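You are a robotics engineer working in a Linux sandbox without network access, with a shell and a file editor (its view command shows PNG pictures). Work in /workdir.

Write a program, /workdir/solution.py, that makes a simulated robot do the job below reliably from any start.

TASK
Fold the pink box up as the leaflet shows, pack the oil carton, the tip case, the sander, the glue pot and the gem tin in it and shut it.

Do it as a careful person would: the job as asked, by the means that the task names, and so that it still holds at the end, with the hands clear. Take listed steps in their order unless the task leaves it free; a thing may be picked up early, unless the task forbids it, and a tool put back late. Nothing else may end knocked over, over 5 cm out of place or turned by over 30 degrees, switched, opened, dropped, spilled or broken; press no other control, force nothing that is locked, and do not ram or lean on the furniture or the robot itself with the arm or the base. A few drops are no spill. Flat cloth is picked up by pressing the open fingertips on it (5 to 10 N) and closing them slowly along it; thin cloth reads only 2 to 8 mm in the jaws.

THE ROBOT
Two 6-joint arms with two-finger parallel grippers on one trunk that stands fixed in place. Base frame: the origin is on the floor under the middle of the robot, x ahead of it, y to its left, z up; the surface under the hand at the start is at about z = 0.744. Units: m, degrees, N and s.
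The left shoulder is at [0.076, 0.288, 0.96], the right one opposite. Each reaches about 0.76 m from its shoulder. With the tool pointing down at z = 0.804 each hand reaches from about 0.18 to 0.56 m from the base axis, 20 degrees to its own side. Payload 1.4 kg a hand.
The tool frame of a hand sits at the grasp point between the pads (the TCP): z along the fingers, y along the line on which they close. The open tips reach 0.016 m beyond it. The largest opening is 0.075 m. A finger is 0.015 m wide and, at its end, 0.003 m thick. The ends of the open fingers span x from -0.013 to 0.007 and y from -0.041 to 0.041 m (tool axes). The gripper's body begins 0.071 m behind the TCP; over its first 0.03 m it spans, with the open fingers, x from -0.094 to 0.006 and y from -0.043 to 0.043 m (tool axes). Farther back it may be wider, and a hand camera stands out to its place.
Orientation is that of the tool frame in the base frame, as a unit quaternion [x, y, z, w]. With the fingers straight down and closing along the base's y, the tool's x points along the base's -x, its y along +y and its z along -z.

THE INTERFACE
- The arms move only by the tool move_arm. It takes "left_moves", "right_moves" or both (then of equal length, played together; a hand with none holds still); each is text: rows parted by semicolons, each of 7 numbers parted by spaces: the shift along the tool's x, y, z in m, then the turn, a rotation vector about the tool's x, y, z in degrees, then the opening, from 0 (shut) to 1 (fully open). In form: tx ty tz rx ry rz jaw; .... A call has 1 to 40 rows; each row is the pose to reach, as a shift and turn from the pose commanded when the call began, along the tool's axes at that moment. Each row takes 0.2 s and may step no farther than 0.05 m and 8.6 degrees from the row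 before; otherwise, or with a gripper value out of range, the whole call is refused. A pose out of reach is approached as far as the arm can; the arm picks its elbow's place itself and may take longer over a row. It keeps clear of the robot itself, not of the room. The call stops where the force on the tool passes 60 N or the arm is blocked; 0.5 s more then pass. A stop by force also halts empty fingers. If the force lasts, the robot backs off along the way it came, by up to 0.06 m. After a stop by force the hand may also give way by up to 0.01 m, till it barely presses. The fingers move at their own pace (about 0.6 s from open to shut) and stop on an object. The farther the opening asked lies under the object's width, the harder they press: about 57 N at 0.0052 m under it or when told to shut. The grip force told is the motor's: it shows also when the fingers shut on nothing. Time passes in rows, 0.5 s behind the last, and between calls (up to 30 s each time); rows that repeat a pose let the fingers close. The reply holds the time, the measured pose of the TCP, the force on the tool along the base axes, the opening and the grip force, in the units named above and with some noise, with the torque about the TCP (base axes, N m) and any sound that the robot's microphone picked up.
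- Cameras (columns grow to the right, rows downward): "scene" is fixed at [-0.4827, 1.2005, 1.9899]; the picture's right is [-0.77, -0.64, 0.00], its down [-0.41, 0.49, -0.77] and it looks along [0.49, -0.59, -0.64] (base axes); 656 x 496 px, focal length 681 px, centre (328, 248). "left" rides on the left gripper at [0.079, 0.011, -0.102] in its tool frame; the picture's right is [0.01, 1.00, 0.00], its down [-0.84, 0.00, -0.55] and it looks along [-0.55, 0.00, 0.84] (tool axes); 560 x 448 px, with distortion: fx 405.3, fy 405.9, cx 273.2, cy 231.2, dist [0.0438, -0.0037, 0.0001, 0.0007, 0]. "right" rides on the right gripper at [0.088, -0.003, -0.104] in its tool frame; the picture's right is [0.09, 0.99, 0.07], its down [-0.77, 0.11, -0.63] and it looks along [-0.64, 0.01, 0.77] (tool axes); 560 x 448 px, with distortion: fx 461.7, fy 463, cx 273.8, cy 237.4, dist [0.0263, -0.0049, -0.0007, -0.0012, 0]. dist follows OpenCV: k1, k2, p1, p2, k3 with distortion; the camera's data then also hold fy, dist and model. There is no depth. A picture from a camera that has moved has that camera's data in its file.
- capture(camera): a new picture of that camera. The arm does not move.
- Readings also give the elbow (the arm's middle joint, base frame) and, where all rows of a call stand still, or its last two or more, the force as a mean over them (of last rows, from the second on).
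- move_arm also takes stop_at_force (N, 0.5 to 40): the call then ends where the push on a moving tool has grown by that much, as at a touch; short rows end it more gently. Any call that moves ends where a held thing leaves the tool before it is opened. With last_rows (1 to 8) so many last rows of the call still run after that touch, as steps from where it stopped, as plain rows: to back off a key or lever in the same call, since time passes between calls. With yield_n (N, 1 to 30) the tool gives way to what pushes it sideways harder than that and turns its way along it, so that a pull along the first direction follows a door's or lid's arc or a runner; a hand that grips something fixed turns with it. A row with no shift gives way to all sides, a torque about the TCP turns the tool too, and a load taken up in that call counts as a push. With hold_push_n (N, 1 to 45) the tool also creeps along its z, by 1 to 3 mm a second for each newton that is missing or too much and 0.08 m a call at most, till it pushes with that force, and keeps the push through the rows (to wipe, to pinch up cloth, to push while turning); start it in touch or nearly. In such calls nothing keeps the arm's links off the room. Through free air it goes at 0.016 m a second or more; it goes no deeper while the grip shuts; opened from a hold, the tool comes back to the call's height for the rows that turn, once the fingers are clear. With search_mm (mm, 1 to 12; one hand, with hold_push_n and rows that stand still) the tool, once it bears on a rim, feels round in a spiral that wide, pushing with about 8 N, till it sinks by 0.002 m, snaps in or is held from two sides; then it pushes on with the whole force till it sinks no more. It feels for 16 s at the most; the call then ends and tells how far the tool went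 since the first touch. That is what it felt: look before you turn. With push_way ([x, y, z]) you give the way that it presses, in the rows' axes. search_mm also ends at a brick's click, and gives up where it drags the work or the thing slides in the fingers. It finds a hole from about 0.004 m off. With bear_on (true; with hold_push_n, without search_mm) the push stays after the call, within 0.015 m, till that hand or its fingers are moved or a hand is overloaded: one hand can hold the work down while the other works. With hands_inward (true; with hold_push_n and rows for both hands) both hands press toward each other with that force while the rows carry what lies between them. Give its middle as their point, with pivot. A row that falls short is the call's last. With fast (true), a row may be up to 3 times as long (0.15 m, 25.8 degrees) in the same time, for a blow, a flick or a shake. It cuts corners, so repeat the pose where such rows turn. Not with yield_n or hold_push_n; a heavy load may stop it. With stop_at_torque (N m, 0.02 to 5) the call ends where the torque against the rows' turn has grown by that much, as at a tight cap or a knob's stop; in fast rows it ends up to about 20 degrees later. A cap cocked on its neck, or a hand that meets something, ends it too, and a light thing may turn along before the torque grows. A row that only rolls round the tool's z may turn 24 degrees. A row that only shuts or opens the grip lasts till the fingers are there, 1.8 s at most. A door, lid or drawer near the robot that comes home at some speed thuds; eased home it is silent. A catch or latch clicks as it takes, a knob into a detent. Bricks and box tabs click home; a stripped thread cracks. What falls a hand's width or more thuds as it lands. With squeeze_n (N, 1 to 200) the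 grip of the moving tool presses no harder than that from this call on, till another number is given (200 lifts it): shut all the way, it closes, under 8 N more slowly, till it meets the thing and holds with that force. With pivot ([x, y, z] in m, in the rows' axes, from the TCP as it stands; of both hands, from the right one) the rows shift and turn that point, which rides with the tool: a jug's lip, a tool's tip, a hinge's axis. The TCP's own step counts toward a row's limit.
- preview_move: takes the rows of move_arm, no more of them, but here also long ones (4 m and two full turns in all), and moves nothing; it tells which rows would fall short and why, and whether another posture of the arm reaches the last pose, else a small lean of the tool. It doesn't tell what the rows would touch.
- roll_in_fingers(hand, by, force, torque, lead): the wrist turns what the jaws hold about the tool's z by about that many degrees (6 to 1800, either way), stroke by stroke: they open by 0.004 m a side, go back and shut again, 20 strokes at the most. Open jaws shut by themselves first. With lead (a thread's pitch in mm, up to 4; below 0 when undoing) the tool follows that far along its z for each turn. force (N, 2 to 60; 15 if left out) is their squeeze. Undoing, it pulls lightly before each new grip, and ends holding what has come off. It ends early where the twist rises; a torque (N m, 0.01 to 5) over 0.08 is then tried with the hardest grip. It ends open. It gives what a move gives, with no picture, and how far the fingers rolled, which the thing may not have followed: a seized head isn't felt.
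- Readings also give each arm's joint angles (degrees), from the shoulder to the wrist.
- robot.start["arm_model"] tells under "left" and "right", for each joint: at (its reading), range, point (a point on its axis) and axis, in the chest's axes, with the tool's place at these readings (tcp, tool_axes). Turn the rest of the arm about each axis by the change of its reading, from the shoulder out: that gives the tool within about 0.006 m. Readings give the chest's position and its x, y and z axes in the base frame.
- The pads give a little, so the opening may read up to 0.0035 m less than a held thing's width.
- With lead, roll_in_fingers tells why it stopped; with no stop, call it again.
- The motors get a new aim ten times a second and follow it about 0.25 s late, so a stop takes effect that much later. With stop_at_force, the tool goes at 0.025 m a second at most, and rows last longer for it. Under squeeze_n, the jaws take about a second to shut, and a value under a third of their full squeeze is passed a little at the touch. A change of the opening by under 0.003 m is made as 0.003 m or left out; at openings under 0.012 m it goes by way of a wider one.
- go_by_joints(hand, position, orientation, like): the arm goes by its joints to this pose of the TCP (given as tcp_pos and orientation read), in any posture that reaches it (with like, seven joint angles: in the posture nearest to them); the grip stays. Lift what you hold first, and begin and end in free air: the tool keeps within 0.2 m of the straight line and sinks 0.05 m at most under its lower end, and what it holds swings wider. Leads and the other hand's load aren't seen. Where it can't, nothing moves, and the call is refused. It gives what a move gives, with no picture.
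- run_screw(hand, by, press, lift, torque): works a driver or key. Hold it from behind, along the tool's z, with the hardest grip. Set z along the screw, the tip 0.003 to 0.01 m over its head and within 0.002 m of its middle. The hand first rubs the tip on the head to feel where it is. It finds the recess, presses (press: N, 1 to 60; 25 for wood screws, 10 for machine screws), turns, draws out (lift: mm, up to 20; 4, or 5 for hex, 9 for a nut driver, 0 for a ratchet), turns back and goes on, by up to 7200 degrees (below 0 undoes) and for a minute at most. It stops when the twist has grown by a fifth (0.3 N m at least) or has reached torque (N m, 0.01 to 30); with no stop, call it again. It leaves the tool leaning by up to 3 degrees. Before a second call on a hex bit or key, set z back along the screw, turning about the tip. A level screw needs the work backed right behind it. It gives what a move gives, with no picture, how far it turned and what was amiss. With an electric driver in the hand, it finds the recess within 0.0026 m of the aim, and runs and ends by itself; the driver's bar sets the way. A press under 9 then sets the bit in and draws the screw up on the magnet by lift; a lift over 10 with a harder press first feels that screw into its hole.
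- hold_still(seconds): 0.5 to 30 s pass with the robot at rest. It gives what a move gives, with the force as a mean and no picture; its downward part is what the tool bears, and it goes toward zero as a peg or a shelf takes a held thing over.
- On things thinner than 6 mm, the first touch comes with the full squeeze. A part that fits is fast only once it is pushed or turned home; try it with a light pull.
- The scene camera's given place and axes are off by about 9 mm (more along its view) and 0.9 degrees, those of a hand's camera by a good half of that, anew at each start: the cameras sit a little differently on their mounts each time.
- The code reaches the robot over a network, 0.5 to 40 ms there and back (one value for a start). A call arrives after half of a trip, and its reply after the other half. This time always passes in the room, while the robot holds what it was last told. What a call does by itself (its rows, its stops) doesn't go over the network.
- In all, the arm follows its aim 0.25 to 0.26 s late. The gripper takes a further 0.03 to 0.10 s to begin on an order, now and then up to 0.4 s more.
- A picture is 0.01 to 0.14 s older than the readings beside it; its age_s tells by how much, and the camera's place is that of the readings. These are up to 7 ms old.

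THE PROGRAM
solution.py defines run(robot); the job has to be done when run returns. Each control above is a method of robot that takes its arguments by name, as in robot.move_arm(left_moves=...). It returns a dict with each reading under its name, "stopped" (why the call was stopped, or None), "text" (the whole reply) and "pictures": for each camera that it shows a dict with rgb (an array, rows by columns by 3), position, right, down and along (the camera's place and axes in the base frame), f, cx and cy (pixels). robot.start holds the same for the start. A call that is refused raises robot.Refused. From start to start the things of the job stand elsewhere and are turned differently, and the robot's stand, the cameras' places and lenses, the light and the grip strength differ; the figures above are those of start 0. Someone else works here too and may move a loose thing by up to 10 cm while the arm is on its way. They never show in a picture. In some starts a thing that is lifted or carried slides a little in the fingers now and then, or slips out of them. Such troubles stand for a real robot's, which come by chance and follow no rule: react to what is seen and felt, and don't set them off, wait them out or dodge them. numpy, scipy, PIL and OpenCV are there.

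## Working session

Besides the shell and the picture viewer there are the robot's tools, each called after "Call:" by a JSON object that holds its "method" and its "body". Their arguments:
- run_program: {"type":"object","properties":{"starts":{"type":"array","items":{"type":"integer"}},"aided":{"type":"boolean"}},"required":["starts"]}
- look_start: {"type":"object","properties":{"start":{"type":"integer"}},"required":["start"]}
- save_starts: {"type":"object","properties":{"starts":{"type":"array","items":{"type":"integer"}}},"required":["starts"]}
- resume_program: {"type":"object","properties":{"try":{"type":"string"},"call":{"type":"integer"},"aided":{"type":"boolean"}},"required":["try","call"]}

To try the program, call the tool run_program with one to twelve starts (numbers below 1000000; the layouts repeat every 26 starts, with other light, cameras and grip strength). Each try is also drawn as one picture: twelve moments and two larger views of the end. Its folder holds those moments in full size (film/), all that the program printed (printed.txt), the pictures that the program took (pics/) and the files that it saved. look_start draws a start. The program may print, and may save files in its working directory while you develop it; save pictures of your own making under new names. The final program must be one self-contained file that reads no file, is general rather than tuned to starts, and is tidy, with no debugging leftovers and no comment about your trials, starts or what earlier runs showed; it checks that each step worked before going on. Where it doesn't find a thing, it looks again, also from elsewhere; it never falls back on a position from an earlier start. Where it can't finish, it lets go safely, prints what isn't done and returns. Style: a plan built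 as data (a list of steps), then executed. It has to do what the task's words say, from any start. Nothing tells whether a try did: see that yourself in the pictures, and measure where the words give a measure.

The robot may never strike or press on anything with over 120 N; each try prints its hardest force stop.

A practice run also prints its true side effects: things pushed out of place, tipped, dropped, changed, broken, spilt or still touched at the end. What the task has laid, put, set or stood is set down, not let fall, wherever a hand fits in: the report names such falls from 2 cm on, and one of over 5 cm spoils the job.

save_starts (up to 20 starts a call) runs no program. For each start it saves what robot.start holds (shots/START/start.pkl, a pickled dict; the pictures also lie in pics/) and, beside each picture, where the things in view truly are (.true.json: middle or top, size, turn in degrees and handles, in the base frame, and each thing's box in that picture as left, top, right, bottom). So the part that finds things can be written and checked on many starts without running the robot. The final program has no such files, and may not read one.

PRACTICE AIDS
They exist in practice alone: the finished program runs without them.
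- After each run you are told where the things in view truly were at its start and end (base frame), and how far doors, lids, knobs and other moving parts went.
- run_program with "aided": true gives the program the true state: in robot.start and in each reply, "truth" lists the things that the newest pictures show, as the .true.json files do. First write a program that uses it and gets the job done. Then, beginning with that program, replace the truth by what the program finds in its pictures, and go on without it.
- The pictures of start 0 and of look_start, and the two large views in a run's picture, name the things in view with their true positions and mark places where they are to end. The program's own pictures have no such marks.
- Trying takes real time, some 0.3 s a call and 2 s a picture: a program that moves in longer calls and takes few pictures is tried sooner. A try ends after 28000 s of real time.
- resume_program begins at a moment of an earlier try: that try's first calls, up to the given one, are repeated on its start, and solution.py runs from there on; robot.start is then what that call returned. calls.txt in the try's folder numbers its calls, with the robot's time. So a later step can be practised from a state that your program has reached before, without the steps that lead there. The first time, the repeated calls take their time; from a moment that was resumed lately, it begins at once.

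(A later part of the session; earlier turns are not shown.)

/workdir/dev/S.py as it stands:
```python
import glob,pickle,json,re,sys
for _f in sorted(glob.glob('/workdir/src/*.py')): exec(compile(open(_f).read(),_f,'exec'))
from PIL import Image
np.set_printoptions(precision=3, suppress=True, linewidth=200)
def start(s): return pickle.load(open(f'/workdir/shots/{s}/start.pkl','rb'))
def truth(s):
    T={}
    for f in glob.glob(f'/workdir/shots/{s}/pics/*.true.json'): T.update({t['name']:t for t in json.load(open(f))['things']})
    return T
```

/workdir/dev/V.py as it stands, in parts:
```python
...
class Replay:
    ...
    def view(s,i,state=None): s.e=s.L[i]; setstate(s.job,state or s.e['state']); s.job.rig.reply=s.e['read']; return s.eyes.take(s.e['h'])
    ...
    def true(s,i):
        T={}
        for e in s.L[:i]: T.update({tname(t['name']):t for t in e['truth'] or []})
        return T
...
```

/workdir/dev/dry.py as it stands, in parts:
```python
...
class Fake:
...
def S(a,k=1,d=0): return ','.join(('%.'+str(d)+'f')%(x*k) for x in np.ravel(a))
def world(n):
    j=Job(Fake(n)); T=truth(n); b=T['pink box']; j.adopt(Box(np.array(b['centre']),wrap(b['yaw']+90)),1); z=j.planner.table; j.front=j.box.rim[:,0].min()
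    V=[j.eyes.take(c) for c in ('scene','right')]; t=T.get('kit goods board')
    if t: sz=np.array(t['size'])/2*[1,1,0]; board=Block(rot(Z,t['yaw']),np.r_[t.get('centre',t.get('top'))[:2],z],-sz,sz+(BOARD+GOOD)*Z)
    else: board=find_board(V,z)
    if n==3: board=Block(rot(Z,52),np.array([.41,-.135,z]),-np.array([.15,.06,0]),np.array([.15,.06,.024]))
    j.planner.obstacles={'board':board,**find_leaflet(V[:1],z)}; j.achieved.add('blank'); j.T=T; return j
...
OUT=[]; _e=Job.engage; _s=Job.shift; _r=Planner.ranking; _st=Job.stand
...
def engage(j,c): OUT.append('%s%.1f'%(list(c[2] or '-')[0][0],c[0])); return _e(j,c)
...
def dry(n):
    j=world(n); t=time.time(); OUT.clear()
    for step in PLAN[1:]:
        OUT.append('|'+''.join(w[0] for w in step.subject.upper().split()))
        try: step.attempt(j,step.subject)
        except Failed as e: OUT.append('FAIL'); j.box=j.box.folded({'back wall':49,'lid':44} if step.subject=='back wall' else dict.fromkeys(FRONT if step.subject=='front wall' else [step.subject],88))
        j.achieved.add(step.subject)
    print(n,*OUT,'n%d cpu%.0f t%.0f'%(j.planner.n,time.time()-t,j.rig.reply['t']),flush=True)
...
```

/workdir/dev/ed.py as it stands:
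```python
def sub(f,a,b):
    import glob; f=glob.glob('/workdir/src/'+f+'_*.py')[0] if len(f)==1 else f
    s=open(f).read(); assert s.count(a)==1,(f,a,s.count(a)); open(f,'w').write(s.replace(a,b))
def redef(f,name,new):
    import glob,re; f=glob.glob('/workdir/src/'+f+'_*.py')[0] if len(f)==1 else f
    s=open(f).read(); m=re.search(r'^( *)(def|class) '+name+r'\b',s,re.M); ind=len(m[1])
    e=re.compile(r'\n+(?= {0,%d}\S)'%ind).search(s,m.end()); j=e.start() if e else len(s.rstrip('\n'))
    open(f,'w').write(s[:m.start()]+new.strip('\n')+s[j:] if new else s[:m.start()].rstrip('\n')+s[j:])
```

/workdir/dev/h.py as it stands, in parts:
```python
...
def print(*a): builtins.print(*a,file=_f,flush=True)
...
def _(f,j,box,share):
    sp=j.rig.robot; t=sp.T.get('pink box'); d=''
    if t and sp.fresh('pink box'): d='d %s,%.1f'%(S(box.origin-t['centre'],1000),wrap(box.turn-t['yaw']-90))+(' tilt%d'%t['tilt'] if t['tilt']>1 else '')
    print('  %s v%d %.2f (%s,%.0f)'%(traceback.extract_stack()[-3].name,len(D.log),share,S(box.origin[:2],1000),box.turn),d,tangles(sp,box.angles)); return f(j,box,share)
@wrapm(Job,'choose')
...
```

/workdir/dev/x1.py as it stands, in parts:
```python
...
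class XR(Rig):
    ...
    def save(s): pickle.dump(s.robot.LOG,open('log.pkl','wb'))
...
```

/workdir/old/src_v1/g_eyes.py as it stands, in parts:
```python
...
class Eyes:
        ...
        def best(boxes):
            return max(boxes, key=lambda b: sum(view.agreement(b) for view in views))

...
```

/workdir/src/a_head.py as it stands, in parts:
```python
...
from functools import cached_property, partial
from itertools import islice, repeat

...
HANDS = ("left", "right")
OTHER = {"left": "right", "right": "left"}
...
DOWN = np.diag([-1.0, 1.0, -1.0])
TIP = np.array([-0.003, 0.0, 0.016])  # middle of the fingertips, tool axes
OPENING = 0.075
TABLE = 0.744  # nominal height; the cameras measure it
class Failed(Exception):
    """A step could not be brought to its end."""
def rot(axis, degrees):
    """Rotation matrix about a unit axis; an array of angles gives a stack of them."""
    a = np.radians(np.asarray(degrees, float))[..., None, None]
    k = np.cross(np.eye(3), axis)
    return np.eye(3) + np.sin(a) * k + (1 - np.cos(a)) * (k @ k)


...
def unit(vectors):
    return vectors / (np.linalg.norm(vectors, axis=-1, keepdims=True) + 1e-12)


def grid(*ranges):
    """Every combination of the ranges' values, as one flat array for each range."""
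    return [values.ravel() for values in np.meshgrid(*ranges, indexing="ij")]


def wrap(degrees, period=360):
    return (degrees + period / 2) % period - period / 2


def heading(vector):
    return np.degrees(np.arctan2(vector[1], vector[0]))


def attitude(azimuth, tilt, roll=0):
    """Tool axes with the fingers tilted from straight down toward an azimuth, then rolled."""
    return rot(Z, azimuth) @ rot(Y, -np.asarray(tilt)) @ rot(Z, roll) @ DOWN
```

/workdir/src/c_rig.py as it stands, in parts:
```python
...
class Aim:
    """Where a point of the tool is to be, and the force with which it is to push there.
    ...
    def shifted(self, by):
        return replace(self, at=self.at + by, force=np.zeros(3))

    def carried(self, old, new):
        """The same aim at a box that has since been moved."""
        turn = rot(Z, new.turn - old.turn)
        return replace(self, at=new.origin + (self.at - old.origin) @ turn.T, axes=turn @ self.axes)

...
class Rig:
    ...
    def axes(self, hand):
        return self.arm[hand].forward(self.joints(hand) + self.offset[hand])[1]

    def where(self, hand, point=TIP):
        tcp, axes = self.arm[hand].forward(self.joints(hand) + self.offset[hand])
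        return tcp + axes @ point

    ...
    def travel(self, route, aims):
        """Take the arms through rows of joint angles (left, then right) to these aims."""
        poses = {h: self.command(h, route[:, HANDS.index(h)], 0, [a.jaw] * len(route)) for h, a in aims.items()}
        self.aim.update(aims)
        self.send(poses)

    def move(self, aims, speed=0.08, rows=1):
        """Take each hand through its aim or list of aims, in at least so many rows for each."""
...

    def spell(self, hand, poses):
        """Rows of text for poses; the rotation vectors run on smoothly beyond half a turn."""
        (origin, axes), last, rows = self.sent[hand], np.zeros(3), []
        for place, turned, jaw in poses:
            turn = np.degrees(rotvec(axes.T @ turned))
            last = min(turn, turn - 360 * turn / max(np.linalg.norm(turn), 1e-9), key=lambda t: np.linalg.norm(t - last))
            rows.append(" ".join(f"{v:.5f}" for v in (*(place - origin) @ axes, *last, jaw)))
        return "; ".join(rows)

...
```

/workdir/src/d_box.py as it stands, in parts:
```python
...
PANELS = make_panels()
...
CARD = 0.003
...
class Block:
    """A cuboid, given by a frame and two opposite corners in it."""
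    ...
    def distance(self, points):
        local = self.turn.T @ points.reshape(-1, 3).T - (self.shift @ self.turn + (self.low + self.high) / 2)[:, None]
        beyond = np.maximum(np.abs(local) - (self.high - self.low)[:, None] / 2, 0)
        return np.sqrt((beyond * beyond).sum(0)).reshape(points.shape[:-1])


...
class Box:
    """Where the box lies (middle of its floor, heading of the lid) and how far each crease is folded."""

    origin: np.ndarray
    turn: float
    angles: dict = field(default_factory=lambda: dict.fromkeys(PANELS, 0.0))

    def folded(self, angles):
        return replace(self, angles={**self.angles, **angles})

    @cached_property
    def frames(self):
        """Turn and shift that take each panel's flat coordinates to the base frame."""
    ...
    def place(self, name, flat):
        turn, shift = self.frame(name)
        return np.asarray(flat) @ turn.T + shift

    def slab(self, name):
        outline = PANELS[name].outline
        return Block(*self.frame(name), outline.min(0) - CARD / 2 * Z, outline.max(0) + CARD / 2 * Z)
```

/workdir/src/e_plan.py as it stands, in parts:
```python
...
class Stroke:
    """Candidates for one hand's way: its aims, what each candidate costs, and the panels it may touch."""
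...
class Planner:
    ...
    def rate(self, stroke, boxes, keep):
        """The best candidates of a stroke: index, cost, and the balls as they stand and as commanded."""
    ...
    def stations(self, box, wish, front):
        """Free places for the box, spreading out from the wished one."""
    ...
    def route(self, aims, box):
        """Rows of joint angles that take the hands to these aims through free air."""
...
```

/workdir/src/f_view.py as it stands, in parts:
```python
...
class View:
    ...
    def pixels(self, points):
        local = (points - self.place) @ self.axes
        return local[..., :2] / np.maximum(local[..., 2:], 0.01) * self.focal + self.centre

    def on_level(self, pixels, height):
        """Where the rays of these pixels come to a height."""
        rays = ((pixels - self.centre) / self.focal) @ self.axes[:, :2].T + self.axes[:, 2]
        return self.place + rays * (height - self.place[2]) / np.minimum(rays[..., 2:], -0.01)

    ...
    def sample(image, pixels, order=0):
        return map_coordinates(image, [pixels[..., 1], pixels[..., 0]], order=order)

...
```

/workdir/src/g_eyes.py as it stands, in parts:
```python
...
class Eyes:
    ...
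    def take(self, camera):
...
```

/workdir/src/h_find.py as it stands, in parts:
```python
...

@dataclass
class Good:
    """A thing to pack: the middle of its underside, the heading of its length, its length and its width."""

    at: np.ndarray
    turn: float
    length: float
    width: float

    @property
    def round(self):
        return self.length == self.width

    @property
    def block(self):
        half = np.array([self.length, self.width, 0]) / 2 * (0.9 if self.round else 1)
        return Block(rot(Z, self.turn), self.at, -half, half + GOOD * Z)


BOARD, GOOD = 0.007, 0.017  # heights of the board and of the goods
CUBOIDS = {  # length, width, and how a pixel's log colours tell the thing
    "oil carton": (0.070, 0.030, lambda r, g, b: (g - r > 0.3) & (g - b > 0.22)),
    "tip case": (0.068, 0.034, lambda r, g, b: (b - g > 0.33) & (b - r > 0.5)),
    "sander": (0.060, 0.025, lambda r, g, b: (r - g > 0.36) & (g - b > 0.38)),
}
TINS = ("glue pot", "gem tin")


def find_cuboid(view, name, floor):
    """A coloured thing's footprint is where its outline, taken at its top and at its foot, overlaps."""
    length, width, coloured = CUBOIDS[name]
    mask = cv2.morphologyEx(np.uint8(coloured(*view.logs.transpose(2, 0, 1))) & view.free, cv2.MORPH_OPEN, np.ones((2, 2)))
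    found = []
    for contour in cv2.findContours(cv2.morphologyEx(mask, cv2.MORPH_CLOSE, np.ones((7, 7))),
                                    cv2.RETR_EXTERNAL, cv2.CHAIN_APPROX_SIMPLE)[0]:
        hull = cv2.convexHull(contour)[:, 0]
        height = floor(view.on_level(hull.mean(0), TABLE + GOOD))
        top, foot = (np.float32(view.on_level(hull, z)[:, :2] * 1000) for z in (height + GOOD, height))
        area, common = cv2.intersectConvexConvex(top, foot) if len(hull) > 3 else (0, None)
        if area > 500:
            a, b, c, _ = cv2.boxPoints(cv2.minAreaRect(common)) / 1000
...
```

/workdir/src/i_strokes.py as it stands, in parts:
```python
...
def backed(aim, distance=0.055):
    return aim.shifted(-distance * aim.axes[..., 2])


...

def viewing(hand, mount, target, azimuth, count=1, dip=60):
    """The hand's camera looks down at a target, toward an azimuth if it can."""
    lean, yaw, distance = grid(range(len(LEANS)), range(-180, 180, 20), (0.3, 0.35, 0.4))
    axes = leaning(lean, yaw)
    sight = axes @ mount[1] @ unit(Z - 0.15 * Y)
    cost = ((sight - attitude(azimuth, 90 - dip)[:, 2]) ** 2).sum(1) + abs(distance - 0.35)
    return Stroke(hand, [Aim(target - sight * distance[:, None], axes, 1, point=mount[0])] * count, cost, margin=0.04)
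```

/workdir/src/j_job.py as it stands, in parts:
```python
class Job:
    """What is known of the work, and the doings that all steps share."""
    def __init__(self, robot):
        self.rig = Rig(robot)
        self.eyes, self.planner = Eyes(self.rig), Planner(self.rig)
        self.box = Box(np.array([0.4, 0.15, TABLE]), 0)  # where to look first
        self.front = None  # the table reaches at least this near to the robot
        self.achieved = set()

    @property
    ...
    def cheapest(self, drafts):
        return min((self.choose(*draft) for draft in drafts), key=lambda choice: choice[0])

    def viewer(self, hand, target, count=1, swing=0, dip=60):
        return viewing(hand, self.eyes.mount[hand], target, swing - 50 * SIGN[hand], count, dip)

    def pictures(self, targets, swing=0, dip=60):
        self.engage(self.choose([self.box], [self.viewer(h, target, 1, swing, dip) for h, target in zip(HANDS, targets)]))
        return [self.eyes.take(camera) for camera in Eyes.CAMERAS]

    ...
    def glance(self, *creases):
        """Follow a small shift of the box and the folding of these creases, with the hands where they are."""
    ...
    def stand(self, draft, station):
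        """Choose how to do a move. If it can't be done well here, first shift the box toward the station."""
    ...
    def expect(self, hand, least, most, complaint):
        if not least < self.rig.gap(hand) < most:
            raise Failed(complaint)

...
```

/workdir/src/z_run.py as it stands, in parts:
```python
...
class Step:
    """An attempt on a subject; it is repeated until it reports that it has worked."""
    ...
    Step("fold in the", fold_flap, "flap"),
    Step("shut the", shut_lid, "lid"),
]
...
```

View /workdir/tmp/b.png

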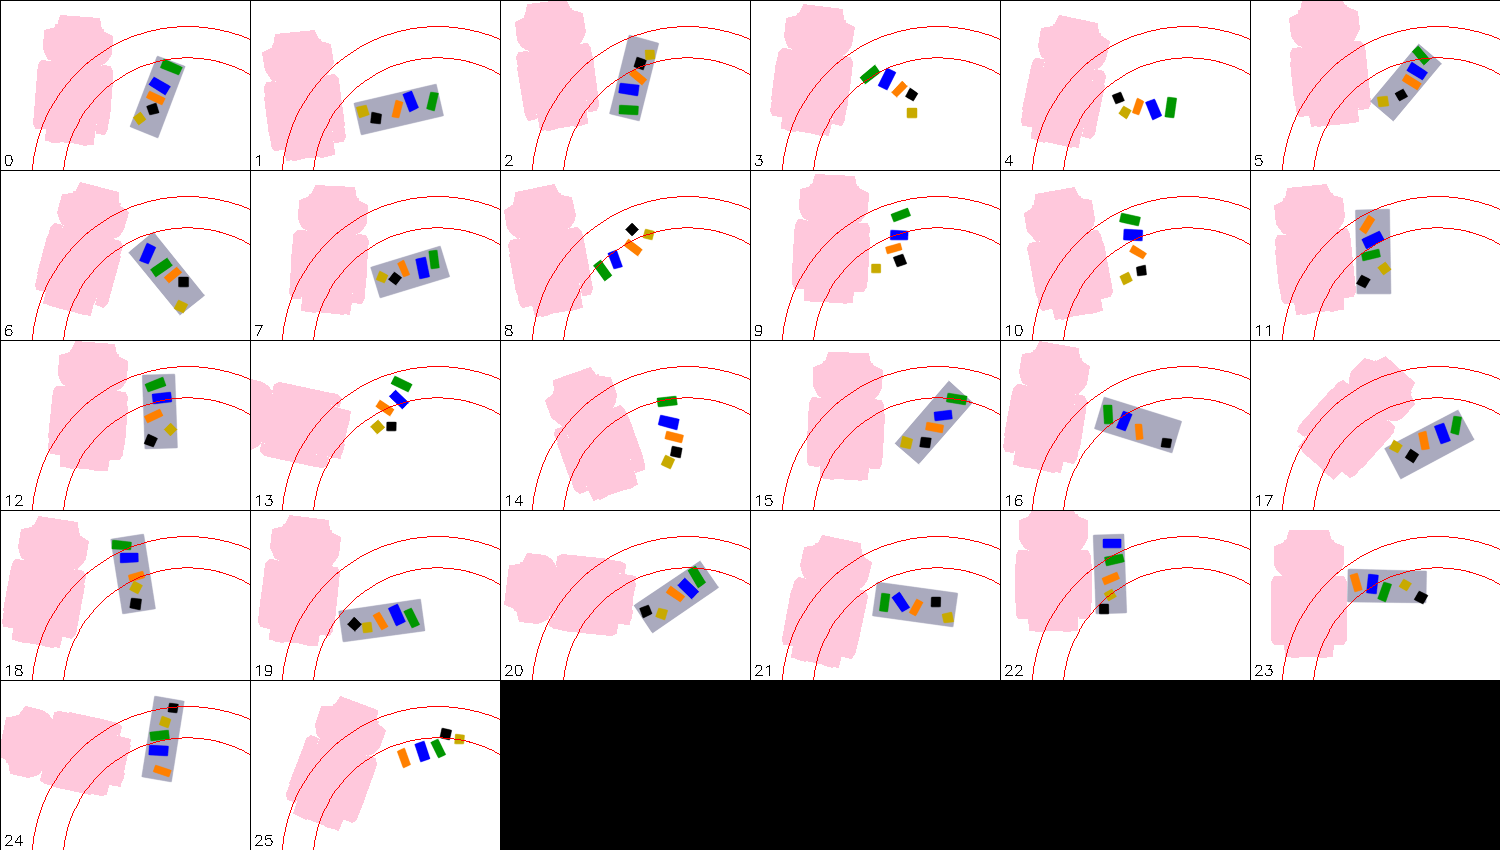

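View /workdir/start0/pics/000_scene.png

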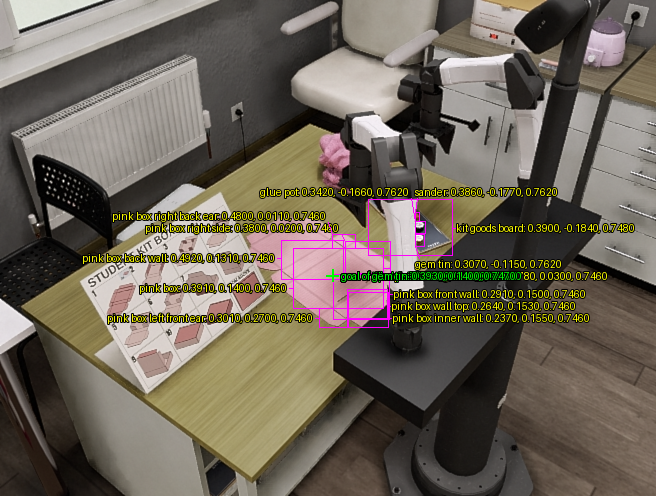

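```bash
cd /workdir && cat > tmp/e.py <<'E'
exec(open('/workdir/dev/ed.py').read())
redef('h','find_tins','''
def find_tins(view, floor):
    """The things with a round white label: the glue pot is black around it, the gem tin golden."""
    white, found = cv2.morphologyEx(view.logs.min(2), cv2.MORPH_CLOSE, np.ones((3, 3))), []
    ring = rot(Z, np.arange(0, 360, 10))[:, :, 0]
    for level in np.arange(4.5, 5.5, 0.08):
        for contour in cv2.findContours(np.uint8(white > level), cv2.RETR_LIST, cv2.CHAIN_APPROX_SIMPLE)[0]:
            hull = cv2.convexHull(contour)[:, 0]
            if -cv2.contourArea(contour, True) < max(300, 0.8 * cv2.contourArea(hull)):
                continue
            height = floor(view.on_level(hull.mean(0), TABLE + GOOD))
            label = np.float32(view.on_level(hull, height + GOOD)[:, :2] * 1000)
            middle, radius = cv2.minEnclosingCircle(label)
            roundness, top = cv2.contourArea(label) / (np.pi * radius ** 2), np.r_[np.divide(middle, 1000), height + GOOD]
            if roundness > 0.78 and 11 < radius < 19 and view.sample(view.free, view.pixels(top[None])):
                around = view.pixels(top + ring * (radius + np.array([-3, 1, 2, 3, 4]))[:, None, None] / 1000)
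                red, blue = (view.sample(view.logs[..., k], around, 1) for k in (0, 2))
                red, blue = red[1:] - np.median(red[0]), blue[1:] - np.median(blue[0])
                golden, black = np.median((red - blue).max(0)), -np.median(red.min(0))
                found.append((roundness, golden, black, Good(top - GOOD * Z, 0, 0.035, 0.035), radius))
    return found
''')
redef('h','find_goods','''
def find_goods(view, floor):
    goods = {name: find_cuboid(view, name, floor) for name in CUBOIDS} | find_tins(view, floor)
    return {name: good for name, good in goods.items() if good}
''')
E
python3 tmp/e.py; cat > tmp/g3.py <<'E'
exec(open('/workdir/dev/dry.py').read())
R={k:[] for k in (*TINS,'none')}; miss=[]; cub={k:[0,[],[]] for k in CUBOIDS}
for n in range(26):
    j=Job(Fake(n)); T=truth(n); z=T['pink box']['centre'][2]-.0015+BOARD
    for c in HANDS:
        v=j.eyes.take(c); J={t['name']:t for t in json.load(open(f'/workdir/shots/{n}/pics/000_{c}.true.json'))['things'] if 'box' in t}
        def who(g):
            p=v.pixels(g.at+GOOD/2*Z)
            for k in (*TINS,*CUBOIDS):
                if k in J and np.linalg.norm(p-np.reshape(J[k]['box'],(2,2)).mean(0))<22: return k
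            return 'none'
        def clear(k):
            if k not in J: return False
            l,t,r,b=J[k]['box']; return l>2 and t>2 and r<558 and b<446 and v.free[t:b,l:r].mean()>.97
        got={}
        for f in sorted(find_tins(v,lambda p:z),key=lambda f:f[0]): k=who(f[3]); got[k if k in TINS else 'none']=f
        for k,f in got.items(): R[k].append((*f[:3],f[4],n))
        miss+=[(n,c,k) for k in TINS if clear(k) and k not in got]
        for k in CUBOIDS:
            g=find_cuboid(v,k,lambda p:z)
            if clear(k):
                if g and who(g)==k: cub[k][1].append((wrap(g.turn-T[k]['yaw'],180),1000*(g.length-T[k]['size'][0]),1000*(g.width-T[k]['size'][1])))
                else: miss.append((n,c,k))
            elif g and who(g)!=k: cub[k][2].append((n,c))
for k,r in R.items():
    print(k,len(r)); print(np.percentile(r,[0,10,50,90,100],axis=0)[:,:4].T if k!='none' else np.array(r))
print(miss)
for k,c in cub.items(): print(k,len(c[1]),np.mean(c[1],0),np.std(c[1],0),c[2])
E
python3 tmp/g3.py
```

```text
glue pot 26
[[ 0.91   0.925  0.957  0.972  0.976]
 [-0.132 -0.107 -0.021  0.02   0.047]
 [ 0.829  1.065  1.318  1.559  1.666]
 [12.906 13.148 13.929 15.231 15.283]]
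gem tin 26
[[ 0.884  0.905  0.935  0.957  0.971]
 [-0.022  0.261  0.471  0.65   0.845]
 [ 0.438  0.507  0.706  0.87   1.101]
 [11.704 12.74  14.135 15.326 16.184]]
none 0
[]
[(5, 'left', 'oil carton'), (8, 'left', 'glue pot'), (11, 'right', 'tip case'), (12, 'right', 'oil carton'), (12, 'right', 'sander'), (15, 'right', 'sander'), (16, 'left', 'oil carton'), (18, 'right', 'tip case'), (22, 'left', 'sander'), (22, 'right', 'sander'), (24, 'right', 'oil carton')]
oil carton 15 [ 1.013  0.028 -1.228] [2.148 2.579 2.567] []
tip case 13 [ 0.749  0.29  -2.001] [5.91  4.462 3.097] []
sander 17 [-0.176 -2.906 -2.624] [6.41  2.994 2.57 ] []
```

```bash
cd /workdir && cat >> tmp/g3.py <<'E'
ims=[]; ms=[]
for n,c,k in miss:
    j=Job(Fake(n)); v=j.eyes.take(c); t=[t for t in json.load(open(f'/workdir/shots/{n}/pics/000_{c}.true.json'))['things'] if t['name']==k][0]
    l,tp,r,b=t['box']; x,y=(l+r)//2,(tp+b)//2; h=max(r-l,b-tp)//2+25
    cut=lambda im:cv2.resize(cv2.getRectSubPix(im,(2*h,2*h),(x,y)),(130,130),interpolation=cv2.INTER_CUBIC)
    ims.append(cut(v.rgb)); ms.append(cut(np.dstack([np.uint8(CUBOIDS.get(k,CUBOIDS['sander'])[2](*v.logs.transpose(2,0,1)))*255]*3)))
Image.fromarray(np.vstack([np.hstack(ims),np.hstack(ms)])).save('tmp/b.png')
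print(sorted(R['gem tin'],key=lambda r:r[1])[:2])
E
python3 tmp/g3.py | tail -1
```

```text
[(0.8839963463737992, np.float32(-0.021663547), np.float32(0.66905975), 14.563959121704102, 8), (0.9313054033227419, np.float32(0.13412619), np.float32(0.49132323), 15.075173377990723, 24)]
```

View /workdir/tmp/b.png

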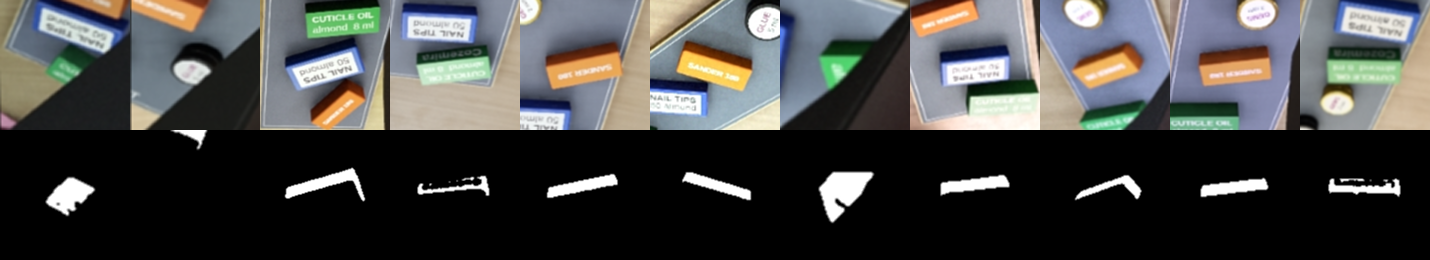

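```bash
cd /workdir && python3 - <<'E'
s=open('src/h_find.py').read(); s=s[:s.index('@dataclass\nclass Good')]
s+='''@dataclass
class Good:
    """A thing to pack: the middle of its underside, the heading of its length, its length and its width."""

    at: np.ndarray
    turn: float
    length: float
    width: float

    @property
    def round(self):
        return self.length == self.width

    @property
    def block(self):
        half = np.array([self.length, self.width, 0]) / 2 * (0.9 if self.round else 1)
        return Block(rot(Z, self.turn), self.at, -half, half + GOOD * Z)

    @property
    def corners(self):
        block = self.block
        return np.c_[tuple(grid(*zip(block.low, block.high)))] @ block.turn.T + self.at


BOARD, GOOD = 0.007, 0.017  # heights of the board and of the goods
CUBOIDS = {  # length, width, and how strongly a pixel's log colours show the thing's hue
    "oil carton": (0.070, 0.030, lambda r, g, b: np.minimum(g - r, 1.3 * (g - b))),
    "tip case": (0.068, 0.034, lambda r, g, b: np.minimum(b - g, 0.65 * (b - r))),
    "sander": (0.060, 0.025, lambda r, g, b: np.min([1.2 * (r - g), g - b, 0.38 * (r - b)], 0)),
}


def patches(image, levels):
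    """Hulls of a picture's patches that lie above each of these levels."""
    image = cv2.morphologyEx(image, cv2.MORPH_CLOSE, np.ones((3, 3)))
    for level in levels:
        for contour in cv2.findContours(np.uint8(image > level), cv2.RETR_LIST, cv2.CHAIN_APPROX_SIMPLE)[0]:
            if cv2.contourArea(contour, True) < -300:
                yield cv2.convexHull(contour)[:, 0]


def find_cuboid(view, name, floor):
    """A coloured thing's footprint is where its outline, taken at its top and at its foot, overlaps."""
    length, width, hue = CUBOIDS[name]
    shade, found = hue(*view.logs.transpose(2, 0, 1)) * view.free, []
    sharpness = np.sqrt(sum((slope ** 2).sum(2) for slope in np.gradient(view.logs, axis=(0, 1))))
    for hull in patches(shade, np.arange(0.04, 0.6, 0.03)):
        height = floor(view.on_level(hull.mean(0), TABLE + GOOD))
        area, common = cv2.intersectConvexConvex(*(np.float32(view.on_level(hull, z)[:, :2] * 1000)
                                                   for z in (height + GOOD, height)))
        if area < 500:
            continue
        a, b, c, _ = cv2.boxPoints(cv2.minAreaRect(common)) / 1000
        short, long = sorted((b - a, c - b), key=np.linalg.norm)
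        good = Good(np.r_[(a + c) / 2, height], heading(long), np.linalg.norm(long), np.linalg.norm(short))
        if abs(good.length - length) < 0.013 and abs(good.width - width) < 0.01:
            drawn, outline = np.zeros_like(view.free), cv2.convexHull(np.int32(view.pixels(good.corners).round()))
            cv2.polylines(cv2.fillConvexPoly(drawn, outline, 1), [outline], True, 2)
            if np.percentile(shade[drawn > 0], 92) > 0.28 and view.free[drawn == 2].mean() > 0.85:
                found.append((np.sqrt(sharpness[drawn == 2]).mean(), good))
    return [(name, good) for _, good in sorted(found, key=lambda pair: pair[0])]


def find_tins(view, floor):
    """The things with a round white label: the glue pot is black around it, the gem tin golden."""
    ring, found = rot(Z, np.arange(0, 360, 10))[:, :, 0], []
    for hull in patches(view.logs.min(2) * view.free, np.arange(4.5, 5.5, 0.08)):
        height = floor(view.on_level(hull.mean(0), TABLE + GOOD))
        label = np.float32(view.on_level(hull, height + GOOD)[:, :2] * 1000)
        middle, radius = cv2.minEnclosingCircle(label)
        roundness, at = cv2.contourArea(label) / (np.pi * radius ** 2), np.r_[np.divide(middle, 1000), height]
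        if roundness > 0.87 and 11 < radius < 18:
            rings = view.pixels(at + GOOD * Z + ring * (radius + np.array([-3, 1, 2, 3, 4]))[:, None, None] / 1000)
            red, blue = (view.sample(view.logs[..., k], rings, 1) for k in (0, 2))
            red, blue = red[1:] - np.median(red[0]), blue[1:] - np.median(blue[0])
            golden, dark = np.median((red - blue).max(0)), -np.median(red.min(0))
            if golden + dark > 0.55:
                found.append((roundness, "gem tin" if golden > 0.13 * dark else "glue pot", Good(at, 0, 0.035, 0.035)))
    return [entry[1:] for entry in sorted(found, key=lambda entry: entry[0])]


def find_goods(view, floor):
    """The best sighting of each thing; floor gives the height on which a thing lies at a place."""
    return dict(sum((find_cuboid(view, name, floor) for name in CUBOIDS), find_tins(view, floor)))
'''
open('src/h_find.py','w').write(s)
E
cat > tmp/g3.py <<'E'
exec(open('/workdir/dev/dry.py').read())
N=(*CUBOIDS,'glue pot','gem tin'); miss=[]; cub={k:[[],[]] for k in N}; t0=time.time()
for n in range(26):
    j=Job(Fake(n)); T=truth(n); z=T['pink box']['centre'][2]-.0015+BOARD
    for c in HANDS:
        v=j.eyes.take(c); J={t['name']:t for t in json.load(open(f'/workdir/shots/{n}/pics/000_{c}.true.json'))['things'] if 'box' in t}
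        def clear(k):
            if k not in J: return False
            l,t,r,b=J[k]['box']; return l>2 and t>2 and r<558 and b<446 and v.free[t:b,l:r].mean()>.97
        G=find_goods(v,lambda p:z)
        for k in N:
            g=G.get(k); ok=g and k in T and np.linalg.norm((g.at-T[k]['centre'])[:2])<.05 and k in J and np.linalg.norm(v.pixels(g.at+GOOD/2*Z)-np.reshape(J[k]['box'],(2,2)).mean(0))<45
            if ok: cub[k][0].append((wrap(g.turn-T[k]['yaw'],180),1000*(g.length-T[k]['size'][0]),1000*(g.width-T[k]['size'][1])))
            elif g: cub[k][1].append((n,c,S(g.at-T[k]['centre'],1000) if k in T else ''))
            elif clear(k): miss.append((n,c,k))
print(miss,time.time()-t0)
for k,c in cub.items(): print(k,len(c[0]),np.mean(c[0],0),np.std(c[0],0),c[1])
E
python3 tmp/g3.py
```

```text
[(5, 'left', 'oil carton'), (8, 'left', 'glue pot'), (16, 'left', 'oil carton')] 4.836204528808594
oil carton 20 [ 0.013 -0.789 -1.372] [6.883 3.958 2.959] []
tip case 30 [ 5.592 -3.724 -3.589] [21.98   4.299  4.169] [(5, 'left', '36,-64,-9'), (7, 'left', '-37,53,-12'), (20, 'left', '33,49,-10')]
sander 25 [-0.008 -2.817 -1.244] [2.617 3.813 2.051] [(5, 'left', '30,-61,-10'), (7, 'left', '-30,44,-12'), (24, 'left', '-30,45,-11')]
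glue pot 25 [12.36  0.68  0.68] [42.437  1.516  1.516] [(5, 'left', '19,-50,-9')]
gem tin 23 [5.957 1.13  1.13 ] [44.637  1.825  1.825] []
```

```bash
cd /workdir && python3 - <<'E'
s=open('tmp/g3.py').read()
s=s.replace("            elif g: cub","            if ok and k in CUBOIDS and (abs(cub[k][0][-1][0])>7 or abs(cub[k][0][-1][2])>6):\n                im=v.rgb.copy(); cv2.polylines(im,[cv2.convexHull(np.int32(v.pixels(g.corners)))],True,(255,0,0)); IM.append(cv2.getRectSubPix(im,(150,150),tuple(v.pixels(g.at)))); print(n,c,k,S(cub[k][0][-1]))\n            if ok: pass\n            elif g: cub").replace("miss=[];","miss=[]; IM=[];")
s+="Image.fromarray(np.hstack(IM[:10])).save('tmp/b.png')\n"
open('tmp/g4.py','w').write(s)
E
python3 tmp/g4.py | head -14
```

```text
1 right tip case -3,-8,-7
2 left tip case 43,-13,-7
9 left tip case 45,-8,-3
9 left sander -1,-6,-7
9 right tip case -61,-2,11
10 right tip case 2,-2,-8
11 right tip case -0,-4,-8
14 left tip case 79,-1,-7
16 left tip case 3,2,-9
18 right oil carton 11,-12,1
20 right oil carton 4,-1,-9
22 right tip case 3,-2,-9
23 left oil carton -27,-10,-9
24 left tip case 27,-6,-9
```

View /workdir/tmp/b.png

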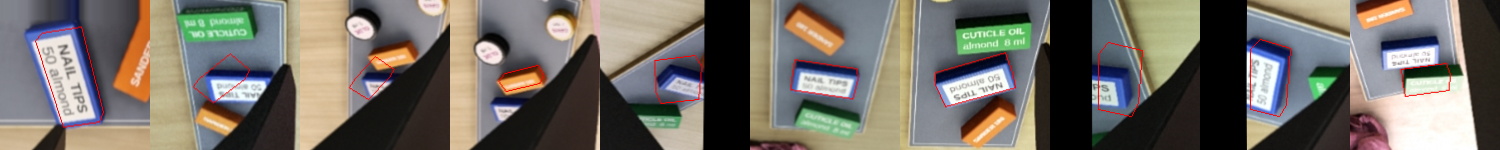

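```bash
cd /workdir && cat > tmp/e.py <<'E'
exec(open('/workdir/dev/ed.py').read())
sub('h','''    sharpness = np.sqrt(sum((slope ** 2).sum(2) for slope in np.gradient(view.logs, axis=(0, 1))))
''','')
sub('h','''            drawn, outline = np.zeros_like(view.free), cv2.convexHull(np.int32(view.pixels(good.corners).round()))
            cv2.polylines(cv2.fillConvexPoly(drawn, outline, 1), [outline], True, 2)
            if np.percentile(shade[drawn > 0], 92) > 0.28 and view.free[drawn == 2].mean() > 0.85:
                found.append((np.sqrt(sharpness[drawn == 2]).mean(), good))
''','''            drawn = cv2.fillConvexPoly(np.zeros_like(view.free), cv2.convexHull(np.int32(view.pixels(good.corners).round())), 1)
            rim, around = drawn > cv2.erode(drawn, np.ones((5, 5))), cv2.dilate(drawn, np.ones((7, 7))) > drawn
            contrast = np.mean(np.percentile(shade[rim], (10, 20, 30)) - np.percentile(shade[around], (90, 80, 70)))
            if contrast > 0.04 and np.percentile(shade[drawn > 0], 92) > 0.28 and view.free[around].mean() > 0.85:
                found.append((contrast, good))
''')
E
python3 tmp/e.py; python3 tmp/g4.py | cut -c1-250
```

```text
10 left oil carton 4,-0,-6
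11 right sander 0,-8,-6
21 right oil carton 3,-6,-7
[(5, 'left', 'oil carton'), (5, 'left', 'tip case'), (8, 'left', 'glue pot'), (12, 'right', 'tip case'), (16, 'left', 'oil carton'), (18, 'right', 'tip case')] 3.0427627563476562
oil carton 17 [ 0.514 -0.695 -1.617] [2.003 2.852 2.505] []
tip case 15 [ 0.241 -1.837 -1.283] [2.085 2.569 1.767] []
sander 23 [-0.131 -3.631 -1.861] [2.506 3.768 2.112] [(5, 'left', '30,-61,-10'), (7, 'left', '-31,44,-12')]
glue pot 25 [12.36  0.68  0.68] [42.437  1.516  1.516] [(5, 'left', '19,-50,-9')]
gem tin 23 [5.957 1.13  1.13 ] [44.637  1.825  1.825] []
```

```bash
cd /workdir && sed -i 's/if contrast > 0.04 and/if contrast > 0.01 and/; s/np.arange(0.04, 0.6, 0.03)/np.geomspace(0.04, 0.6, 24)/' src/h_find.py; python3 tmp/g4.py | cut -c1-250 | head -9
```

```text
11 right sander 0,-7,-6
21 right oil carton 4,-6,-7
[(5, 'left', 'oil carton'), (5, 'left', 'tip case'), (8, 'left', 'glue pot'), (16, 'left', 'oil carton'), (18, 'right', 'tip case')] 3.8896641731262207
oil carton 17 [ 0.526 -0.728 -1.6  ] [2.03  2.715 2.157] []
tip case 17 [ 0.207 -1.448 -1.248] [2.542 2.483 1.416] [(7, 'left', '-36,51,-12')]
sander 23 [-0.093 -3.59  -1.887] [2.469 3.779 1.997] [(5, 'left', '30,-61,-10'), (7, 'left', '-30,43,-12')]
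glue pot 25 [12.36  0.68  0.68] [42.437  1.516  1.516] [(5, 'left', '19,-50,-9')]
gem tin 23 [5.957 1.13  1.13 ] [44.637  1.825  1.825] []
```

```bash
cd /workdir && cat > tmp/e.py <<'E'
exec(open('/workdir/dev/ed.py').read())
sub('h','''    at: np.ndarray
    turn: float''','''    origin: np.ndarray
    turn: float''')
sub('h','self.turn), self.at, -half','self.turn), self.origin, -half')
sub('h','block.turn.T + self.at','block.turn.T + self.origin')
sub('i','''def viewing(''','''def picking(hand, good):
    """Open fingers come down astride a thing. From their first place the camera sees it."""
    turn, lean, roll, along, aside = grid(range(0, 360, 20 if good.round else 180), range(-30, 31, 10), range(-12, 13, 6),
                                          (0,) if good.round else (0, -12, 12), (0, -4, 4))
    frame, local = rot(Z, good.turn + turn), np.c_[along, aside, 9 + abs(roll) / 3 + abs(lean) / 10] / 1000
    aim = Aim(good.origin + np.einsum("nij,nj->ni", frame, local), frame @ rot(X, roll) @ rot(Y, lean) @ DOWN,
              (good.width + 0.019) / OPENING, point=TIP - [0.001, 0, 0.006])
    aims = [replace(aim.shifted(aim.axes @ [0.025, 0, -0.07]), jaw=1), aim.shifted(0.04 * Z), aim.shifted(0.022 * Z), aim]
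    return Stroke(hand, aims, (lean / 70) ** 2 + (roll / 14) ** 2 + (along / 30) ** 2 + (aside / 15) ** 2, ("board", "floor"))


def packing(hand, good, slot):
    """Pick a thing up, lift it over the walls and lower it into its slot."""
    pick = picking(hand, good)
    index, flip, tilt = grid(range(len(pick.cost)), (90, -90), (0, -10, 10))
    aims = [aim.pick(index) for aim in pick.aims]
    grasp = aims[-1]
    turn = rot(Z, slot.turn + flip - heading(grasp.axes[..., 1].T))
    laid = replace(grasp, at=slot.origin + (grasp.at - good.origin) * Z, axes=turn @ grasp.axes @ rot(Y, tilt))
    laid.at += np.einsum("nij,nj->ni", turn, grasp.at - good.origin) @ np.outer(*[rot(Z, slot.turn)[:, 0]] * 2)
    aims += [backed(grasp, 0.085), laid.shifted(0.08 * Z), laid.shifted(0.025 * Z), laid]
    return replace(pick, aims=aims, cost=pick.cost[index] + (tilt / 18) ** 2)


def raking(hand, name, good, by):
    """Fingertips come down behind a thing and draw it along."""
    azimuth, tilt, roll = grid(range(-45, 46, 5), range(10, 51, 5), (0, -10, 10))
    behind = ((good.origin - good.corners) @ unit(by)).max() + 0.028
    aim = Aim(good.origin - behind * unit(by) + 0.008 * Z, attitude(heading(-by) + azimuth, tilt, roll), 0.3)
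    end = aim.shifted(by + 0.012 * unit(by))
    return Stroke(hand, [aim.shifted(0.055 * Z), aim.shifted(0.02 * Z), aim, end, end.shifted(0.05 * Z)],
                  (tilt / 60) ** 2 + (azimuth / 60) ** 2 + (roll / 20) ** 2, ("board", name))


def viewing(''')
sub('j','''        self.achieved = set()
''','''        self.goods = {}  # where each thing to pack was last seen
        self.achieved = set()
''')
sub('c','''    def spell(self''','''    def settle(self, hand, aims, speed=0.06):
        """Go through these aims, set off by as much as the hand is now off its aim. Returns them as sent."""
        miss = self.aim[hand].at - self.where(hand, self.aim[hand].point)
        aims = [replace(aim, at=aim.at + miss) for aim in aims]
        self.move({hand: aims}, speed, 3)
        return aims

    def spell(self''')
sub('z','''    Step("shut the"''','''    *(Step("pack the", pack, name, 12) for name in SLOTS),
    Step("shut the"''')
open('/workdir/src/l_pack.py','w').write('''

SLOTS = {  # places on the floor (mm) that leave room for the fingers, the wings and the flap
    "oil carton": (34, 42), "tip case": (-24, 42), "sander": (34, -42), "glue pot": (-22, -17), "gem tin": (-22, -60)}


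def slot_for(box, name):
    return replace(box, origin=box.place("floor", np.r_[np.divide(SLOTS[name], 1000), CARD / 2]), turn=box.turn + 90)


def floor_at(job, place):
    place = np.r_[place[:2], job.box.origin[2]]
    on_board, in_box = (block.distance(place) < 0.001 for block in (job.planner.obstacles["board"], job.box.slab("floor")))
    return job.planner.table + (CARD if in_box else BOARD * on_board)


def stowed(box, good):
    """Whether a thing lies in the box, clear of where the wings and the flap come down."""
    u, v, _ = ((good.corners - box.origin) @ rot(Z, box.turn)).T
    return -0.058 < u.min() and u.max() < 0.08 and abs(v).max() < 0.089


def sight(job, views):
    """Note the unpacked goods that the views show, and return them."""
    seen = {name: replace(good, turn=job.box.turn) if good.round else good for view in views
            for name, good in find_goods(view, partial(floor_at, job)).items() if name not in job.achieved}
    job.goods |= seen
    job.planner.obstacles |= {name: good.block for name, good in seen.items()}
    return seen


def forget(job, name):
    del job.planner.obstacles[name]
    return job.goods.pop(name)


def seek(job, name, *first):
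    """Look for a thing: at the given places, then on and around the board and the box."""
    board, box = job.planner.obstacles["board"], job.box.origin
    around = [board.shift + board.turn @ (x, y, 0) for x, y in ((0, 0), (0.13, 0), (-0.13, 0), (0, 0.1), (0, -0.1))]
    for place, swing in zip((*first, *around, (board.shift + box) / 2, box), cycle((-30, 10))):
        with suppress(Failed):
            if name in sight(job, job.pictures([box, place], swing, 78)[:2]):
                return
    raise Failed("it is nowhere to be seen")


def effort(job, name):
    """The cost of the best way to pick a thing up."""
    return min(job.planner.rate(picking(h, job.goods[name]), repeat(job.box), 1)[1][0] for h in HANDS)


def draw_nearer(job, name):
    """Rake a thing toward the end of the board that the arm reaches best."""
    board, good, foot = job.planner.obstacles["board"], job.goods[name], job.rig.arm["right"].points[0]
    goal = min((board.shift + board.turn[:, 0] * x for x in (-0.1, 0, 0.1)), key=lambda place: np.linalg.norm(place - foot))
    strokes = [raking(h, name, good, 0.07 * unit((goal - good.origin) * (1 - Z))) for h in HANDS]
    hand, way, _ = job.engage(job.cheapest(
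        ([job.box] * 5, [stroke, job.viewer(OTHER[stroke.hand], job.box.origin, 5)]) for stroke in strokes))
    forget(job, name)
    job.rig.move({hand: way[1]})
    job.rig.settle(hand, way[2:], 0.04)
    seek(job, name, way[3].at)


def stow(job, name):
    """Take a thing with a light grip, set it down in its slot and see where it lies."""
    def draft(box, hand):
        return [box] * 8, [packing(hand, planned, slot_for(box, name)), job.viewer(OTHER[hand], box.origin, 8)]

    rig, planned = job.rig, job.goods[name]
    hand, way, _ = job.engage(job.stand(draft, (0.34, 0.04, -25)))
    box = job.box
    job.glance()
    forget(job, name)
    good = sight(job, [job.eyes.take(hand)]).get(name)
    if not good or np.linalg.norm(good.origin - planned.origin) > 0.02 or abs(wrap(good.turn - planned.turn, 180)) > 15:
        raise Failed(f"the {name} is not where it was")
    good = replace(forget(job, name), turn=planned.turn + wrap(good.turn - planned.turn, 180))
    _, above, hover, grasp, lifted = (aim.carried(planned, good) for aim in way[:5])
    over, low, laid = (replace(aim.carried(box, job.box), jaw=0) for aim in way[5:])

    rig.squeeze = 12
    rig.move({hand: [above, hover]})
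    grasp = rig.settle(hand, [hover.shifted(-0.004 * Z), grasp])[-1]
    rig.move({hand: replace(grasp, jaw=0)}, rows=6)
    job.expect(hand, 0.012, 0.045, f"the fingers missed the {name}")
    rig.move({hand: replace(lifted, jaw=0)})
    rig.travel(job.planner.route({hand: over}, job.box)[0], {hand: over})
    job.expect(hand, 0.012, 0.045, f"the {name} has slipped out")
    rig.move({hand: low})
    laid = rig.settle(hand, [replace(laid, force=-Z)], 0.04)[-1]
    jaw = (good.width + 0.012) / OPENING
    rig.move({hand: [replace(laid, jaw=jaw), replace(over, jaw=jaw)]}, rows=5)
    rig.squeeze = 200
    seek(job, name, job.box.origin, laid.at)


def pack(job, name):
    """A thing that is hard to get at waits for the easier ones; if it is out of reach, it is drawn nearer."""
    if name not in job.goods:
        seek(job, name)
    if not stowed(job.box, job.goods[name]):
        cost, first = min((effort(job, other) + 1.5 * (other != name), other) for other in job.goods)
        (stow if cost < 3 + 1.5 * (first != name) else draw_nearer)(job, first)
    for packed in [other for other, good in job.goods.items() if stowed(job.box, good)]:
        forget(job, packed)
        job.achieved.add(packed)
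    return name in job.achieved
''')
sub('a','import islice, repeat','import cycle, islice, repeat')
E
python3 tmp/e.py
cat > tmp/g5.py <<'E'
exec(open('/workdir/dev/dry.py').read())
def one(n):
    global TRUE,sight,stow,draw_nearer
    j=world(n); t=time.time(); OUT.clear(); z=j.planner.table
    j.box=j.box.folded({**dict.fromkeys(PANELS,90),'floor':0,'back wall':45,'lid':43,'flap':65}); j.achieved|=set(PANELS)
    j.box=next(j.planner.stations(j.box,(.38,.14,-20),j.front)); OUT.append('(%s,%.0f)'%(S(j.box.origin[:2],100),j.box.turn))
    TRUE={k:Good(np.r_[j.T[k]['centre'][:2],z+BOARD],j.T[k]['yaw'],*j.T[k]['size'][:2]) for k in SLOTS if k in j.T}
    globals()['find_goods']=lambda v,f:dict(TRUE)
    j.expect=lambda *a:None
    for k in TRUE:
        for _ in range(8):
            try:
                if k in j.achieved or pack(j,k): break
            except Failed as e: OUT.append('FAIL(%s)'%e); break
    print(n,*OUT,'cpu%.0f'%(time.time()-t),flush=True)
_stow,_draw,_seek=stow,draw_nearer,seek
def stow(j,k): OUT.append('|'+k[:3]+'%.1f'%effort(j,k)); j.mode='s'; _stow(j,k)
def draw_nearer(j,k): OUT.append('|RAKE'+k[:3]+'%.1f'%effort(j,k)); j.mode='r'; _draw(j,k)
def seek(j,k,*first):
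    if first: TRUE[k]=replace(TRUE[k],origin=slot_for(j.box,k).origin,turn=j.box.turn+90) if j.mode=='s' else replace(TRUE[k],origin=TRUE[k].origin+.07*unit((first[0]-TRUE[k].origin)*(1-Z)))
    m=len(OUT); _seek(j,k,*first); del OUT[m:]
import multiprocessing as mp; mp.Pool(2).map(one,list(map(int,sys.argv[1:])),1)
E
python3 tmp/g5.py $(seq 0 25) 2>&1 | tail -30
```

```text
0 (38,14,-20) |oil0.1 r1.0 |tip0.3 r1.1 |san0.4 r0.8 |glu0.0 r0.4 |gem0.0 r0.1 cpu11
1 (38,16,-20) |oil0.0 r1.2 |tip0.4 r1.0 |san0.0 r0.6 |glu0.0 r0.4 |gem0.0 r0.3 cpu11
2 (38,14,-20) |oil0.1 r1.0 |tip0.2 r1.0 |san0.2 r0.4 |glu0.0 r0.3 |gem0.0 r0.1 cpu12
3 (38,18,-20) |oil0.1 [36,12,-50 r0.2] r0.8 |tip0.0 r0.5 |san0.1 r0.4 |glu0.0 r0.1 |gem0.0 r0.2 cpu19
5 (38,14,-20) |oil0.1 r0.9 |tip0.5 r1.0 |san0.1 r0.5 |glu0.0 r0.2 |gem0.0 r0.2 cpu11
4 (38,18,-20) |oil0.0 [30,16,10 r0.3] r1.3 |tip0.0 r0.9 |san0.0 r1.0 |glu0.0 r0.4 |gem0.0 r0.2 cpu22
6 (38,14,-20) |oil0.1 r0.9 |tip0.0 r0.8 |san0.2 r0.4 |glu0.0 r0.3 |gem0.2 r0.4 cpu10
7 (38,14,-20) |oil0.3 r1.1 |tip0.1 [36,10,-20 r0.1] r0.4 |san0.0 r0.5 |glu0.1 r0.2 |gem0.0 r0.1 cpu15
9 (38,14,-20) |oil0.3 [36,12,-20 l0.2] r1.0 |tip0.3 r0.6 |san0.3 r0.7 |glu0.0 r0.3 |gem0.0 r0.1 cpu15
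8 (38,24,-10) |oil0.0 [30,20,-60 l0.4] r1.1 |tip0.0 l0.8 |san0.1 [30,20,-40 l0.2] r0.6 |glu0.1 r0.5 |gem0.0 r0.5 cpu25
10 (38,14,-20) |oil0.2 r0.9 |tip0.1 r1.0 |san0.1 r0.5 |glu0.0 r0.2 |gem0.0 r0.2 cpu11
12 (38,14,-20) |oil0.5 [40,6,-30 r0.1] r1.2 |tip0.0 r0.7 |san0.1 r0.4 |glu0.0 r0.3 |gem0.0 r0.1 cpu13
11 (38,16,-20) |oil0.4 r1.0 |tip0.2 r1.4 |san0.9 [36,16,30 r0.1] l1.4 |glu0.0 r0.5 |gem0.0 r0.3 cpu28
13 (38,14,-20) |oil0.3 r0.9 |tip0.1 r0.9 |san0.1 r0.4 |glu0.1 r0.3 |gem0.0 r0.2 cpu9
14 (38,14,-20) |oil0.0 r0.9 |tip0.3 [34,4,-30 l0.2] r0.6 |san0.1 r0.2 |glu0.0 r0.2 |gem0.0 r0.3 cpu12
15 (38,14,-20) |oil0.0 r0.9 |tip0.1 r0.9 |san0.0 r0.4 |glu0.0 r0.3 |gem0.0 r0.3 cpu9
17 (38,14,-20) |oil0.0 r0.9 |tip0.1 [34,4,-20 l0.2] r0.4 |san0.0 r0.6 |glu0.0 r0.3 |gem0.0 r0.2 cpu12
16 (38,20,-10) |oil0.1 [32,16,20 r0.1] r1.1 |tip0.0 r0.7 |san0.0 [32,16,-30 l2.6] r0.5 |glu0.0 r0.2 cpu23
18 (38,14,-20) |glu0.0 r0.3 |gem0.1 r0.2 |san0.0 r0.5 |tip0.5 [30,2,-30 l0.3] r1.3 |oil1.2 r4.5 cpu22
20 (38,14,-20) |oil0.2 r1.0 |tip0.5 r1.1 |san0.1 r0.5 |glu0.0 r0.3 |gem0.0 r0.2 cpu10
21 (38,14,-20) |oil0.1 r0.9 |tip0.0 r0.9 |san0.0 r0.4 |glu0.0 r0.3 |gem0.0 r0.2 cpu9
19 (40,20,-20) |oil0.4 [44,16,40 l0.2] l4.2 |tip0.0 l0.5 |san0.0 [42,20,-30 l0.1] r1.0 |glu0.0 r0.5 |gem0.0 r0.3 cpu43
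22 (38,20,-10) |oil0.8 [42,22,30 l0.1] l1.6 |glu0.0 [38,18,0 l0.2] r0.3 FAIL(the glue pot is not where it was) |san0.1 r0.9 |glu0.1 r0.2 |gem0.0 r0.2 cpu22
23 (38,20,-20) |oil0.3 [30,12,-30 l0.3] r0.9 |tip0.2 r0.9 |san0.9 [40,20,-20 l0.2] r0.9 |glu0.0 r0.5 |gem0.0 r0.2 cpu25
24 (38,14,-20) |oil0.0 r1.0 |tip0.0 [38,4,-30 r0.1] r0.4 |san0.1 r0.4 |glu0.3 r0.3 |gem0.1 r0.2 cpu12
25 (38,14,-20) |oil0.0 r0.9 |tip0.0 r1.0 |san0.0 r0.4 |glu0.0 r0.3 |gem0.0 r0.1 cpu8
```

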